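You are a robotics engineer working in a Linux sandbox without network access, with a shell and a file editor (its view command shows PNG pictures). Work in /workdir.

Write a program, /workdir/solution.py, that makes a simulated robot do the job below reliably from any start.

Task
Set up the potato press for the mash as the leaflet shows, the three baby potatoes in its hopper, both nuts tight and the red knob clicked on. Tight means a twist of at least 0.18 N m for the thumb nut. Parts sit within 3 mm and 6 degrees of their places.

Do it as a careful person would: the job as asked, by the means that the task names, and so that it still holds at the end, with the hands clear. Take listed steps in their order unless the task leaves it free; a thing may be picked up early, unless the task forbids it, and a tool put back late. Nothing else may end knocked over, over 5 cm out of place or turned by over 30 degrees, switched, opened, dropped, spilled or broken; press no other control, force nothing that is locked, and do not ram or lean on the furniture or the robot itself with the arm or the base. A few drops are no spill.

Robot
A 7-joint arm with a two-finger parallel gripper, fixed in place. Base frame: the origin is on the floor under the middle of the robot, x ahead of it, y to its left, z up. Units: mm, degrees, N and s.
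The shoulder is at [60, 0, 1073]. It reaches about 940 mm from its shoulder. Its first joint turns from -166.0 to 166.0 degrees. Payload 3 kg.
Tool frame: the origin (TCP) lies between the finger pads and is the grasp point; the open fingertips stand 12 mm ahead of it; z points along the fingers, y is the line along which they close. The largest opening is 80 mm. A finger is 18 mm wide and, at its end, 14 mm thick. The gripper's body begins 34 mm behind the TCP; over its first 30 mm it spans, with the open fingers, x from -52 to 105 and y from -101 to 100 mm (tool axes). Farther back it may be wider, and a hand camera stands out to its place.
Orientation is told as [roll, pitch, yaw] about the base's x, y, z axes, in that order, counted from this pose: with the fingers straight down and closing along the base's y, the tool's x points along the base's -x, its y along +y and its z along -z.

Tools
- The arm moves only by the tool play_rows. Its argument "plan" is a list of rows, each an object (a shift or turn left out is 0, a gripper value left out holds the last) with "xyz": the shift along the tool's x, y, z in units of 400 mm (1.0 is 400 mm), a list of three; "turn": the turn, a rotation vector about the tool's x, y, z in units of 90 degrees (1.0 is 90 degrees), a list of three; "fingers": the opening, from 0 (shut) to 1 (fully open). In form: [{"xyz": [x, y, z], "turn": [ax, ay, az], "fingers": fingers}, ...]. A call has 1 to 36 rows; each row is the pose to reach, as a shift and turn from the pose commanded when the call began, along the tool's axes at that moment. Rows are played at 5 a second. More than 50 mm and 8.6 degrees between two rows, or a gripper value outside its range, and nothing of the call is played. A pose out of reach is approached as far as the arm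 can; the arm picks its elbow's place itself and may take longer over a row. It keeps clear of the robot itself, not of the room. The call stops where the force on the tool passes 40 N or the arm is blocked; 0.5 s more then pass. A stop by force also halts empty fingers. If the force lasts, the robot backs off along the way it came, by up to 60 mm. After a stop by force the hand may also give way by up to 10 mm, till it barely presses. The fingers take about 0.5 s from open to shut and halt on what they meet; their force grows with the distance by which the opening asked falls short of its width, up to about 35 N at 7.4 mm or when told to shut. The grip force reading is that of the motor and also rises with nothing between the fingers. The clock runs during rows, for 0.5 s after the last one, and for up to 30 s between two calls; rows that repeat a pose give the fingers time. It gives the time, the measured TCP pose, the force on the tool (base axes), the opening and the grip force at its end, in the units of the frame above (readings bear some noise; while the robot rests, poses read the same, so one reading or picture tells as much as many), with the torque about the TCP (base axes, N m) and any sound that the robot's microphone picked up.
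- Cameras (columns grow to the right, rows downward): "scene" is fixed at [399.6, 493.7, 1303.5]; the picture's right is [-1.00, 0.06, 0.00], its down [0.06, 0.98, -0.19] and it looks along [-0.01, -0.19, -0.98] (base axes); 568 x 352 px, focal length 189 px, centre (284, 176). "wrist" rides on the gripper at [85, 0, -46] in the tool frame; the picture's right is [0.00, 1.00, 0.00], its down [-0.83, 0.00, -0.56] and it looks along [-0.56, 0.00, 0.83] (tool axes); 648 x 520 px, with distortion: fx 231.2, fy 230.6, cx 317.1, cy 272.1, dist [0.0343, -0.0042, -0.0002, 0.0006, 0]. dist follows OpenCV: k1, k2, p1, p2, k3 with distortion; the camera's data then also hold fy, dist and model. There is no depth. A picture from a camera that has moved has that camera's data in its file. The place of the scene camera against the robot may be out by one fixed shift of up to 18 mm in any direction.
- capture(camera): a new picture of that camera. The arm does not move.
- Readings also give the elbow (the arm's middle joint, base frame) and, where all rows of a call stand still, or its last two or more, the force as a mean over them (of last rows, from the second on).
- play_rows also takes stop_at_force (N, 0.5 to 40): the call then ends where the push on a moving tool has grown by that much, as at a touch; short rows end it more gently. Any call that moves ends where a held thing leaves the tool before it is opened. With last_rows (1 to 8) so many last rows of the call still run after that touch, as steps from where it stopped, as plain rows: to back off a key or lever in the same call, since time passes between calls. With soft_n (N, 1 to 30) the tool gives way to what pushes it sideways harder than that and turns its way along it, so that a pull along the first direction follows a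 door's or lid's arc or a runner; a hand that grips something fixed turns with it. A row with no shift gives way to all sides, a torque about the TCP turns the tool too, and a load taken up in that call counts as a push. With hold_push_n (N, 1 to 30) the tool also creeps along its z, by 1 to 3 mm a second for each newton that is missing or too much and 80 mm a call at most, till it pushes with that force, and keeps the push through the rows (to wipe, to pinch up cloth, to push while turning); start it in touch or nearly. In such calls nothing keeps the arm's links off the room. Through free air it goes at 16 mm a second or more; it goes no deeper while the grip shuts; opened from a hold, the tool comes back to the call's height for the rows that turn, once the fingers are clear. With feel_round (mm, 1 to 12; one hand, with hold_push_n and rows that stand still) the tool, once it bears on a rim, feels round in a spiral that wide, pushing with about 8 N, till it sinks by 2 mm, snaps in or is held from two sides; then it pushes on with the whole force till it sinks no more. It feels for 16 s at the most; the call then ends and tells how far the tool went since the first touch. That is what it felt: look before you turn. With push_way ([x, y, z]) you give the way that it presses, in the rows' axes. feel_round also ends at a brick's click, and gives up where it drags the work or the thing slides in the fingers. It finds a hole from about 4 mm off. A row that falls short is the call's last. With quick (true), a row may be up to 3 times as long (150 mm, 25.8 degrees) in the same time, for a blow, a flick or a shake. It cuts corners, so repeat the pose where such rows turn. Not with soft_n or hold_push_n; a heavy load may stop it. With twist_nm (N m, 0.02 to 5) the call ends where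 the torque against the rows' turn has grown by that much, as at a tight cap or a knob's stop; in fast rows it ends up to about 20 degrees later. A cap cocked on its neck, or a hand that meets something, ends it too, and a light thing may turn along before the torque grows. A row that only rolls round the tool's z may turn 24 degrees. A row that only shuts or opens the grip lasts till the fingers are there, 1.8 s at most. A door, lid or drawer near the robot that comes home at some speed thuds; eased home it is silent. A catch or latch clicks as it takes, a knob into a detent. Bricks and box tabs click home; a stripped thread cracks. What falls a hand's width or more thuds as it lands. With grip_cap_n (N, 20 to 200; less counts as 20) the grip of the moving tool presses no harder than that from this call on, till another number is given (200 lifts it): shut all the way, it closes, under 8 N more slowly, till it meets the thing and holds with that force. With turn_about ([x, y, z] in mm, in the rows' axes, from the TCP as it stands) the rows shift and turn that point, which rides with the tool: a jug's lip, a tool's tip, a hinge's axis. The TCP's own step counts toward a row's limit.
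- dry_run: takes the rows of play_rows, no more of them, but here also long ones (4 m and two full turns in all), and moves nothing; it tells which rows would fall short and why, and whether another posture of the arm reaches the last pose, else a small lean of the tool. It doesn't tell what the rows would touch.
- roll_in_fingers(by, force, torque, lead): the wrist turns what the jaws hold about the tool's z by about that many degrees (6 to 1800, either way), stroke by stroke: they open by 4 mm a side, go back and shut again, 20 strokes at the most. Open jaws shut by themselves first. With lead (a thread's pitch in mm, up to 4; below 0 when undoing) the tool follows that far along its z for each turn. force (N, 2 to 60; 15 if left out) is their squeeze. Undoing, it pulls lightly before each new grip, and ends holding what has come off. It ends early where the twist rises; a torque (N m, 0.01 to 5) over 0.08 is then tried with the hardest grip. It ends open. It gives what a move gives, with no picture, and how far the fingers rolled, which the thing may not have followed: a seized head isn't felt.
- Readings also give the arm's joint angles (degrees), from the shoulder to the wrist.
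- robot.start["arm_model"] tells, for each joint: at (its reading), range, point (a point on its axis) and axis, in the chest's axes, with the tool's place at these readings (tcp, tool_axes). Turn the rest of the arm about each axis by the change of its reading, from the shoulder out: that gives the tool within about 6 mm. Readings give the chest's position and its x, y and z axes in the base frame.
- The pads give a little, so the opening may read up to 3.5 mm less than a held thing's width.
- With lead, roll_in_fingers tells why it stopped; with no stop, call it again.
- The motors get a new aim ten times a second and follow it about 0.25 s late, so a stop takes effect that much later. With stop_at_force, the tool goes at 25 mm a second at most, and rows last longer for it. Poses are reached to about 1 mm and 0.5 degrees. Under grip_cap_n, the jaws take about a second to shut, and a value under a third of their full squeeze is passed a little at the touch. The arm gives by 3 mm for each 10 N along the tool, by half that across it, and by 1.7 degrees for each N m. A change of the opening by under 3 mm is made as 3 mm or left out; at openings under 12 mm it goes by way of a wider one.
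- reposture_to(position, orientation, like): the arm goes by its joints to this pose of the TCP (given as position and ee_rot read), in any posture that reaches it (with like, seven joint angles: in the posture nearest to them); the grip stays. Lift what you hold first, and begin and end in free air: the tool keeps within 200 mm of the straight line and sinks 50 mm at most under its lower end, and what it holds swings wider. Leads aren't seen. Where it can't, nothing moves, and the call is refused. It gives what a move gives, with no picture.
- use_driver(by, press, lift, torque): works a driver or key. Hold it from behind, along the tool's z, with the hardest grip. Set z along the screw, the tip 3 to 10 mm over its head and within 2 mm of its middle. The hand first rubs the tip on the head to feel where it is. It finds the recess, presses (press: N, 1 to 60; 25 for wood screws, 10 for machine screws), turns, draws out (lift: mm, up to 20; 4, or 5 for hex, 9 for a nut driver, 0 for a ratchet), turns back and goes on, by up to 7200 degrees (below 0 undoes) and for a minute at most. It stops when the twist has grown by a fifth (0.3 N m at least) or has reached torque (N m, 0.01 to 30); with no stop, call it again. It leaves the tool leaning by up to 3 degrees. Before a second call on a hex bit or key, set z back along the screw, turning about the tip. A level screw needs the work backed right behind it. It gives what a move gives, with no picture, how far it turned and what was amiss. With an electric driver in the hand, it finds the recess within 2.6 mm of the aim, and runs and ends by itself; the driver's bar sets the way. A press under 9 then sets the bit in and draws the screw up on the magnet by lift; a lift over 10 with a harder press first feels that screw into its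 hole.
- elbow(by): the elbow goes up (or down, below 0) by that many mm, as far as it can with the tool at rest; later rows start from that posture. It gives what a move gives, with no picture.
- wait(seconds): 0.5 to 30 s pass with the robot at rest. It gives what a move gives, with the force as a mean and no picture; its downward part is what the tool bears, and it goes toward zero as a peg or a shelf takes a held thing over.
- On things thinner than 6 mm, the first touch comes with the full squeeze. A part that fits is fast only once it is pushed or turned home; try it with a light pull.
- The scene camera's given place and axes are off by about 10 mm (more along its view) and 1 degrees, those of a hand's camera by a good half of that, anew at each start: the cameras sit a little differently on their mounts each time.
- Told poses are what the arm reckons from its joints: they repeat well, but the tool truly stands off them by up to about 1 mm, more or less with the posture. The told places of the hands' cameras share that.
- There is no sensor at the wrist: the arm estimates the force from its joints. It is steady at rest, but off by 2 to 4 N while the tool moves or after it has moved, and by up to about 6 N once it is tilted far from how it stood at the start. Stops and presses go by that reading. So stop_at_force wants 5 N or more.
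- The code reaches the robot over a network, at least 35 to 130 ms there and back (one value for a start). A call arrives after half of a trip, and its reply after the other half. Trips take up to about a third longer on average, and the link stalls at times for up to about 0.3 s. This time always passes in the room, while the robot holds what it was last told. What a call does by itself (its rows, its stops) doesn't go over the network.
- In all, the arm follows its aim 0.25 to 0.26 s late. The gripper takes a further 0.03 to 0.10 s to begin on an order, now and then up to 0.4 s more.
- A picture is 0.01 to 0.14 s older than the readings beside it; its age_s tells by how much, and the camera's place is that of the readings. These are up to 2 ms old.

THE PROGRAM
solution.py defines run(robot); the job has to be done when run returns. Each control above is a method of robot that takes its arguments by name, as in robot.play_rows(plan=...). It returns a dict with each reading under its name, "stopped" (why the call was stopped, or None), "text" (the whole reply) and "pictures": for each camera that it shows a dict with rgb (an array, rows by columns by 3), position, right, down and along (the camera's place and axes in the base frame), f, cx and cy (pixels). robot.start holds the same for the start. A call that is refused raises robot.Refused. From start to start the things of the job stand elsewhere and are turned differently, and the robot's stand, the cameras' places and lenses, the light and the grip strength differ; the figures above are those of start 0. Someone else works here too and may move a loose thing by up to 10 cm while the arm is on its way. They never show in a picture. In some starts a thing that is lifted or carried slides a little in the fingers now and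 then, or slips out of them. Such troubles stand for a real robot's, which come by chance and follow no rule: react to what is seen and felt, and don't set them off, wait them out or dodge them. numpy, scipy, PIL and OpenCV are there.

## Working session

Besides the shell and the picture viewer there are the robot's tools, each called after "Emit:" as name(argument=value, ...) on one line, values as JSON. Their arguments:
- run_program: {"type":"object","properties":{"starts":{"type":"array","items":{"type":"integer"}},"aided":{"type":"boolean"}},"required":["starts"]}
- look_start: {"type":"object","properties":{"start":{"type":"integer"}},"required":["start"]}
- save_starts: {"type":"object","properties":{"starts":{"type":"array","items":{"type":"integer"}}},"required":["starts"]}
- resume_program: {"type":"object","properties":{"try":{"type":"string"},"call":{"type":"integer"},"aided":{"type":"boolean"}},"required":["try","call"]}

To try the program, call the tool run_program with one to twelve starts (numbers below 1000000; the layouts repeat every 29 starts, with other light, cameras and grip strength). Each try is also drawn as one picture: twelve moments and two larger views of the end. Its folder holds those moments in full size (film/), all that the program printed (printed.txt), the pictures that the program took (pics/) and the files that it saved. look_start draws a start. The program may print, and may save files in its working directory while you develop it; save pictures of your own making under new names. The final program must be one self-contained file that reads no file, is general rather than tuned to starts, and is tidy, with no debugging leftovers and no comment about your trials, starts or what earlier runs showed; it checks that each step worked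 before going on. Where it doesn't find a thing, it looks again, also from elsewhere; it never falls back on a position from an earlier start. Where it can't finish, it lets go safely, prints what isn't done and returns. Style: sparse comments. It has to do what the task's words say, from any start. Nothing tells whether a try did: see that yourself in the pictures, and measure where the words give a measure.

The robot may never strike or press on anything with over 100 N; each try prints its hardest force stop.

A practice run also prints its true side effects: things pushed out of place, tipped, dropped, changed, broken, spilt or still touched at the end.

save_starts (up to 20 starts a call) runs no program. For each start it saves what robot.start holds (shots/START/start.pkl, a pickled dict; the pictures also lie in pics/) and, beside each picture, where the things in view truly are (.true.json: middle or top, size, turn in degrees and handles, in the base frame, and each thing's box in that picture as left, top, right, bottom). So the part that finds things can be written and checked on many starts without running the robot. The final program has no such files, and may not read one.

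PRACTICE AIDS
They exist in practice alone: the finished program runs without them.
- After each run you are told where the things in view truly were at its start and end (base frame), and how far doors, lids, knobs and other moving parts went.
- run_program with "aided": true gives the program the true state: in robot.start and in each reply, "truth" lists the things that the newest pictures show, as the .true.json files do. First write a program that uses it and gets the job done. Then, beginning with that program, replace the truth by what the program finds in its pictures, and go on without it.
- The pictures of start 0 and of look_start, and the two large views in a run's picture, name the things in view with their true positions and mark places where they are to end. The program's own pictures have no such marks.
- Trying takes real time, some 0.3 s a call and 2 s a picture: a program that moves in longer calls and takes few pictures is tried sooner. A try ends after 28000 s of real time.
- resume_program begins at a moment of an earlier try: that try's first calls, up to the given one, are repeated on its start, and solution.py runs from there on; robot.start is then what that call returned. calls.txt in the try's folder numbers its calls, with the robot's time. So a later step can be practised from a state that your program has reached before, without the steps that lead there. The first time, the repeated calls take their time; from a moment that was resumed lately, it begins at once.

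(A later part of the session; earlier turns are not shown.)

View /tmp/recA.png

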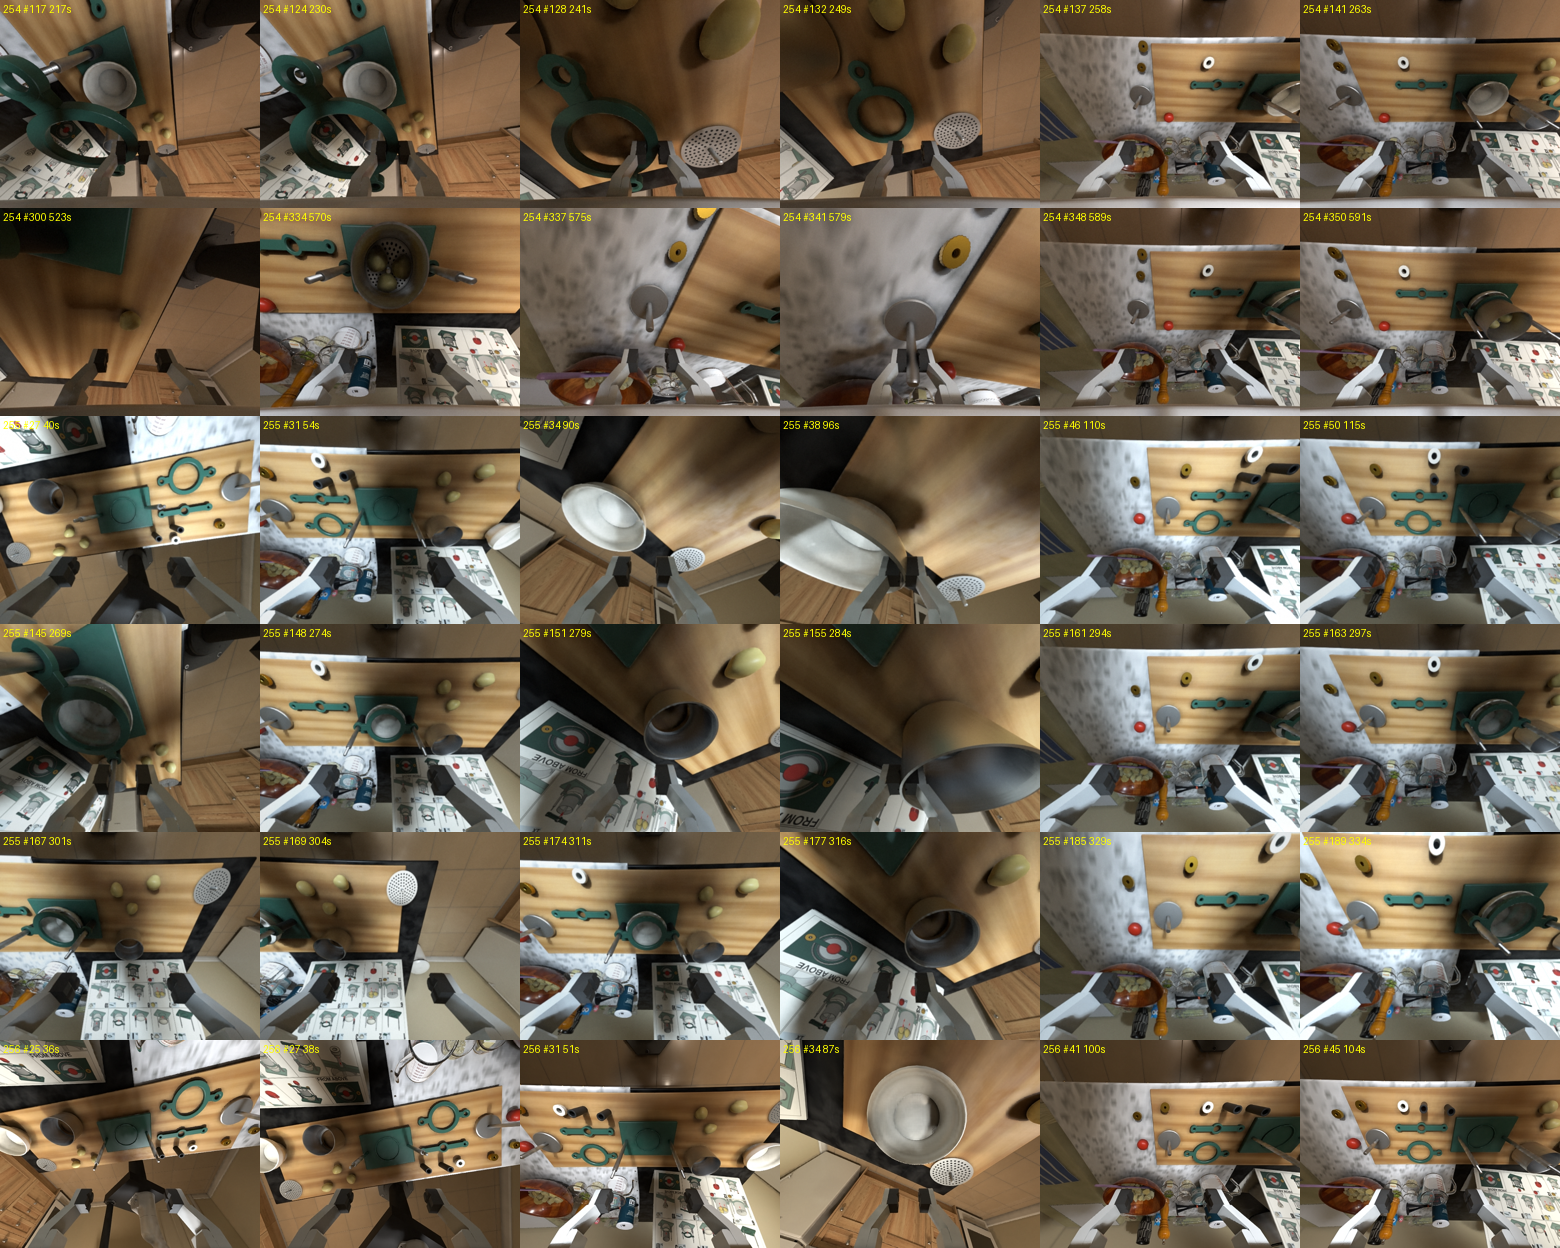

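View /tmp/recB.png

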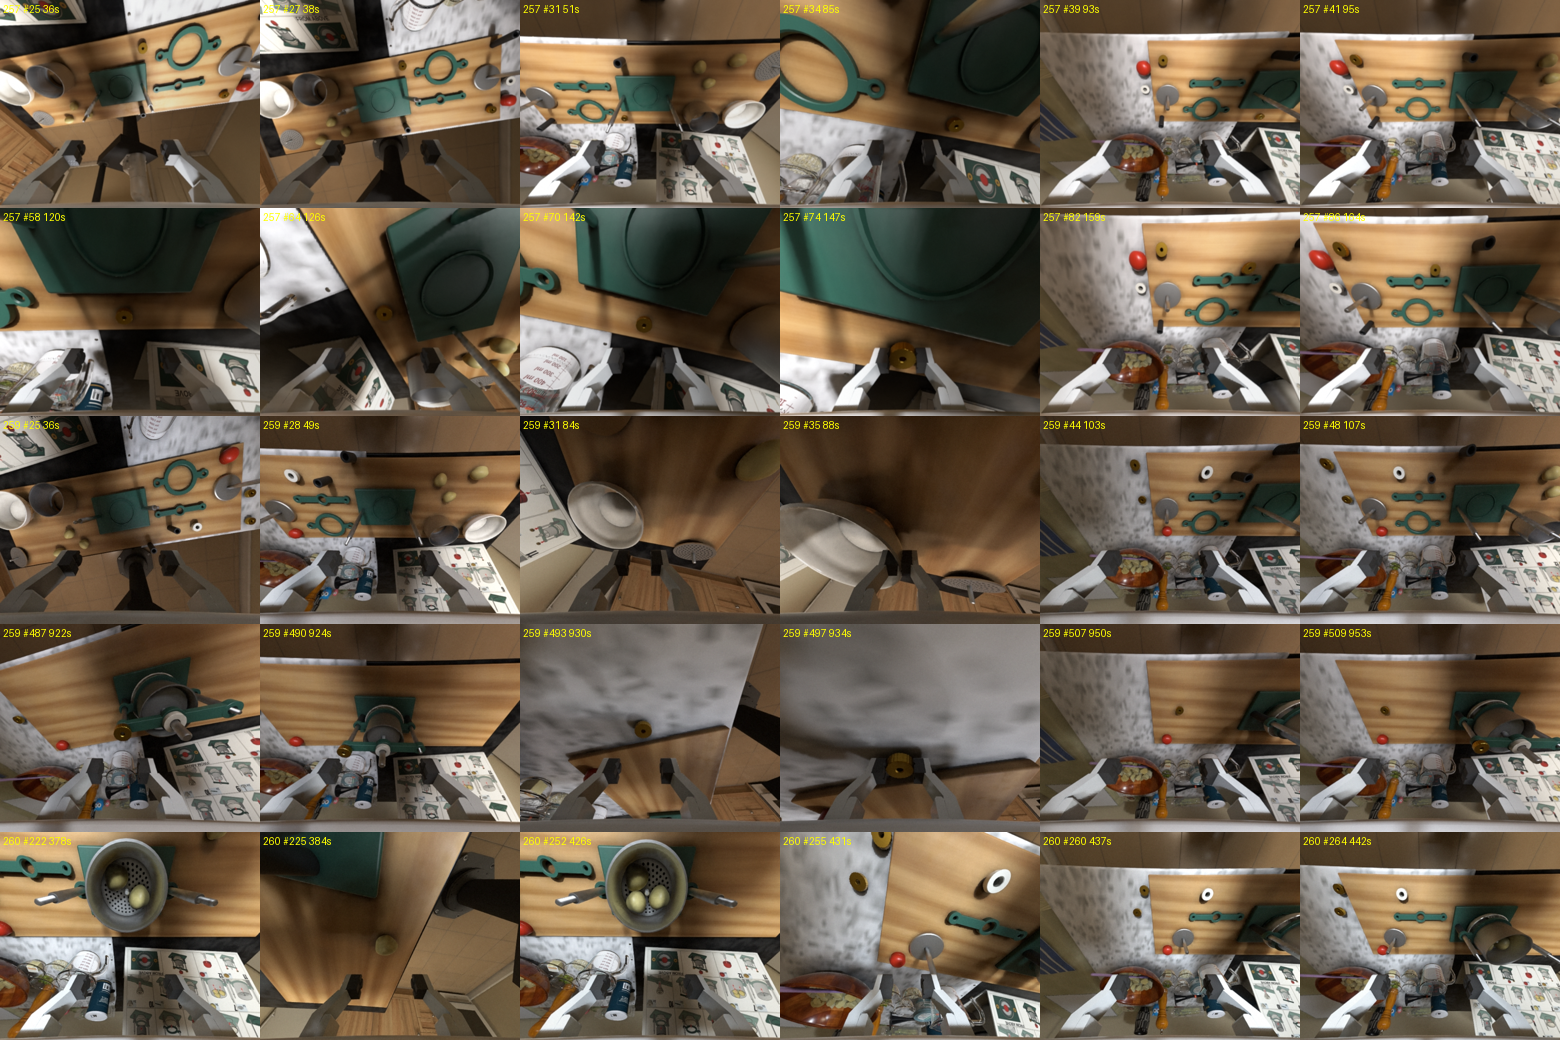

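View /tmp/rec_263.png

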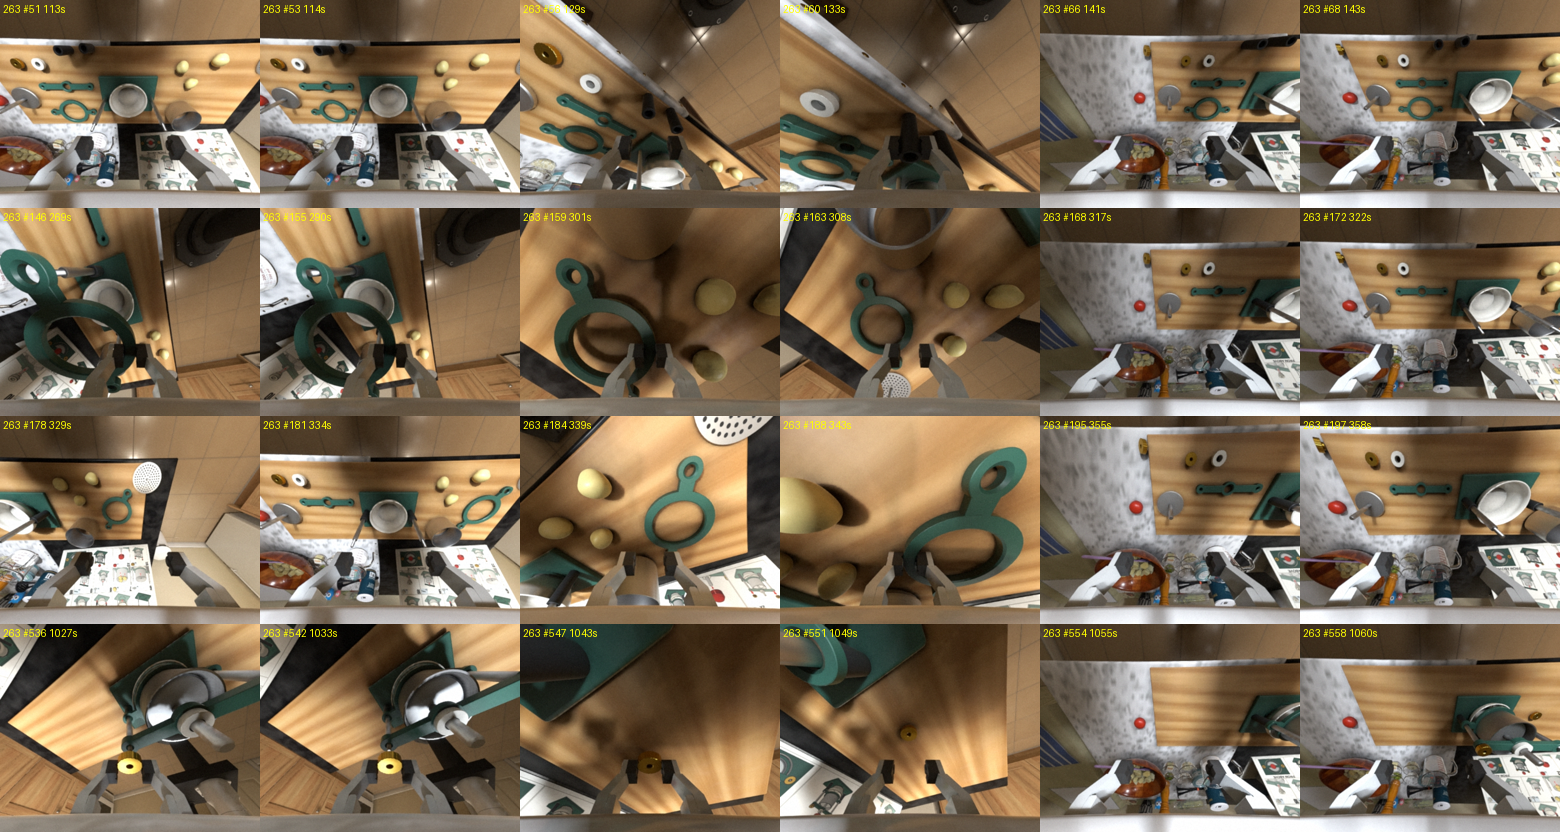

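```bash
cd /workdir && for s in 254 261 258 264; do echo "== $s"; tail -28 runs/045_start$s/calls.txt | awk 'NR>1{printf "%s:%s(%.1f) ", $1,substr($4,1,4),$2-p} {p=$2} END{print ""}'; done; sed -n 636,760p solution.py
```

```text
== 254
534:repo(1.7) 535:play(3.8) 536:capt(0.0) 537:play(3.8) 538:capt(0.1) 539:play(10.4) 540:play(2.2) 541:capt(0.1) 542:play(1.0) 543:play(2.0) 544:play(1.5) 545:capt(0.1) 546:play(1.9) 547:play(1.9) 548:play(2.8) 549:play(1.2) 550:capt(0.0) 551:play(1.6) 552:play(4.8) 553:play(2.1) 554:play(2.2) 555:play(2.3) 556:play(2.2) 557:play(1.9) 558:play(2.0) 559:capt(0.1) 560:play(1.7) 
== 261
468:play(0.9) 469:play(0.8) 470:repo(1.5) 471:play(3.4) 472:capt(0.1) 473:play(3.7) 474:capt(0.1) 475:play(4.5) 476:play(2.2) 477:capt(0.2) 478:play(1.2) 479:play(2.1) 480:play(1.5) 481:capt(0.1) 482:play(1.9) 483:play(1.9) 484:play(3.0) 485:play(1.2) 486:capt(0.1) 487:play(1.6) 488:play(4.5) 489:play(2.3) 490:play(2.2) 491:play(1.5) 492:play(2.0) 493:capt(0.1) 494:play(1.7) 
== 258
468:play(0.9) 469:play(3.8) 470:capt(0.1) 471:play(3.7) 472:capt(0.1) 473:play(4.7) 474:play(2.2) 475:capt(0.1) 476:play(1.2) 477:play(2.0) 478:play(1.5) 479:capt(0.1) 480:play(1.9) 481:play(2.1) 482:play(2.8) 483:play(1.2) 484:capt(0.1) 485:play(1.9) 486:play(4.7) 487:play(2.2) 488:play(2.2) 489:play(2.2) 490:play(2.2) 491:play(2.4) 492:play(1.7) 493:capt(0.1) 494:play(2.0) 
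== 264
465:play(0.9) 466:play(0.8) 467:repo(1.6) 468:play(3.5) 469:capt(0.1) 470:play(3.6) 471:capt(0.0) 472:play(3.7) 473:play(2.1) 474:capt(0.1) 475:play(1.0) 476:play(1.9) 477:play(1.5) 478:capt(0.0) 479:play(1.9) 480:play(1.9) 481:play(2.7) 482:play(1.2) 483:capt(0.0) 484:play(1.6) 485:play(4.4) 486:play(2.1) 487:play(2.2) 488:play(2.3) 489:play(1.7) 490:capt(0.1) 491:play(1.6) 
# ---------------------------------------------------------------- the arm

ARM_SHOULDER = np.array([60.0, 0.0, 1073.0])
UPPER_ARM, FOREARM, FOREARM_KINK, WRIST_TO_TCP, WRIST_OFFSET = 327.0, 393.0, 12.1, 207.0, 88.0
TWIST_MIDDLE, TWIST_RANGE, LONGEST_STRETCH = 45.0, 148.0, 713.0


def pointing(yaw, tilt=0.0):
    """Fingers down with the camera looking towards yaw; a positive tilt leans them to the camera's side."""
    return turn(Z, yaw) @ turn(Y, tilt) @ FINGERS_DOWN


class Postures:
    """How the arm stands, elbow up, at each of some tool poses."""

    def __init__(self, tools):
        self.t, self.R = np.array([p.t for p in tools]), np.array([p.R for p in tools])
        x, z = self.R[:, :, 0], self.R[:, :, 2]
        self.wrist = self.t - WRIST_TO_TCP * z
        for _ in range(4):
            self.stretch = np.linalg.norm(self.wrist - ARM_SHOULDER, axis=1)
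            cosine = (self.stretch ** 2 + FOREARM ** 2 - UPPER_ARM ** 2) / (2 * self.stretch * FOREARM)
            droop = np.arccos(np.clip(cosine, -1, 1))[:, None] + np.radians(FOREARM_KINK)
            line = unit(self.wrist - ARM_SHOULDER)
            left = unit(np.cross(Z, line))
            self.forearm = line * np.cos(droop) - np.cross(line, left) * np.sin(droop)
            bend = np.cross(self.forearm, z)
            inward = unit(np.cross(bend + 0.6 * left, z))
            self.wrist = self.t - WRIST_TO_TCP * z + WRIST_OFFSET * inward
        self.stretch = np.linalg.norm(self.wrist - ARM_SHOULDER, axis=1)
        self.hinge = np.cross(z, inward)
        self.twist = wrap(np.degrees(np.arctan2(-dot(self.hinge, x), dot(inward, x))) - TWIST_MIDDLE)
        self.lean = np.degrees(np.arccos(np.clip(-z[:, 2], -1, 1)))
        self.fine = ((self.stretch < LONGEST_STRETCH) & (self.stretch > 300) & (abs(self.twist) < TWIST_RANGE)
                     & (dot(bend, left) > -0.2) & (abs(self.hinge[:, 2]) < 0.6) & (self.lean < 68))
        self.strain = ((self.lean / 45) ** 2 + (self.twist / 300) ** 2 + (np.maximum(self.stretch - 680, 0) / 30) ** 2
                       + 2 * self.hinge[:, 2] ** 2)


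def within_reach(tool):
    """The pose, drawn in towards the shoulder as far as needed."""
    for _ in range(3):
        excess = Postures([tool]).stretch[0] - LONGEST_STRETCH
        if excess > 0:
            tool = tool.shifted(unit((ARM_SHOULDER - tool.t) * [1, 1, 0]) * excess)
    return tool


def glide(start, goal, step, step_turn):
    """Poses from start to goal, eased at both ends, turning the way that the last joint allows."""
    def attitude(pose):
        lean = swing(-Z, pose.axis)
        twist = heading(-(lean.T @ pose.R)[:, 0]) - heading(pose.t - ARM_SHOULDER)
        return np.r_[pose.t, turn_vector(lean), wrap(twist - TWIST_MIDDLE) + TWIST_MIDDLE + heading(pose.t - ARM_SHOULDER)]

    a, b = attitude(start), attitude(goal)
    change = b - a
    count = int(np.ceil(max(np.linalg.norm(change[:3]) / step, np.linalg.norm(change[3:]) / step_turn, 1)))
    shares = np.cumsum([0.5] + [1] * (count - 1) + [0.5]) / count if count > 1 else [1.0]
    rows = [a + change * s for s in shares]
    return [Pose(r[:3], turn(r[3:6], np.linalg.norm(r[3:6])) @ pointing(r[6])) for r in rows]


class Arm:
    def __init__(self, robot):
        self.robot, self.model = robot, robot.start['arm_model']
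        self.read(robot.start)

    def read(self, reply):
        attitude = Rotation.from_euler('xyz', reply['ee_rot'], degrees=True).as_matrix()
        self.pose, self.opening, self.reply = Pose(reply['position'], attitude @ FINGERS_DOWN), reply['opening'], reply
        self.force = np.array(reply.get('mean force', reply['wrist_force']), float)
        return not reply['stopped'] and not any('out of reach' in key for key in reply)

    def row(self, pose):
        return {'xyz': (self.pose.local(pose.t) / 400).tolist(), 'turn': (turn_vector(self.pose.R.T @ pose.R) / 90).tolist()}

    def move(self, goal, opening=None, step=40.0, settle=2, **options):
        """Go straight to a pose; False if the arm was stopped or fell short."""
        path = glide(self.pose, goal, step, 7.5) + [goal] * settle
        fingers = {} if opening is None else {'fingers': float(np.clip(opening / 80, 0, 1))}
        while path:
            near = itertools.takewhile(lambda p: np.linalg.norm(turn_vector(p.R @ self.pose.R.T)) < 170, path[:36])
            plan = [self.row(p) for p in near]
            plan[0].update(fingers)
            path, fingers = path[len(plan):], {}
            if not self.read(self.robot.play_rows(plan=plan, **options)):
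                return False
        return True

    def tool_at(self, joints):
        pose = Pose(self.model['tcp'], np.transpose(self.model['tool_axes']))
        changes = np.subtract(joints, self.model['at'])
        for axis, point, change in reversed(list(zip(self.model['axis'], self.model['point'], changes))):
            pose = pose.turned(turn(axis, change), np.array(point))
        return pose

    @property
    def elbow_astray(self):
        left = unit(np.cross(Z, Postures([self.pose]).wrist[0] - ARM_SHOULDER))
        return abs((self.reply['elbow'] - ARM_SHOULDER) @ left) > 25

    def raise_elbow(self):
        """Swing the elbow back over the line from shoulder to wrist, where the clearances count on it."""
        now = np.array(self.reply['joint angles'])
        goal = self.tool_at(now)

        def misses(joints):
            tool = self.tool_at(joints)
            return np.r_[tool.t - goal.t, 5 * turn_vector(tool.R @ goal.R.T), joints[2], 0.01 * (joints - now)]

        low, high = np.transpose(self.model['range'])
        like = least_squares(misses, np.clip(now, low + 1, high - 1), bounds=(low, high)).x.tolist()
        with contextlib.suppress(self.robot.Refused):
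            self.read(self.robot.reposture_to(position=self.reply['position'], orientation=self.reply['ee_rot'], like=like))

    def fingers(self, opening):
        return self.read(self.robot.play_rows(plan=[{'fingers': float(np.clip(opening / 80, 0, 1))}]))

    def shut(self):
        """Grip with the full force; a stop by force halts the fingers, so they are then told again."""
        for _ in range(3):
            if self.fingers(0):
                return
```

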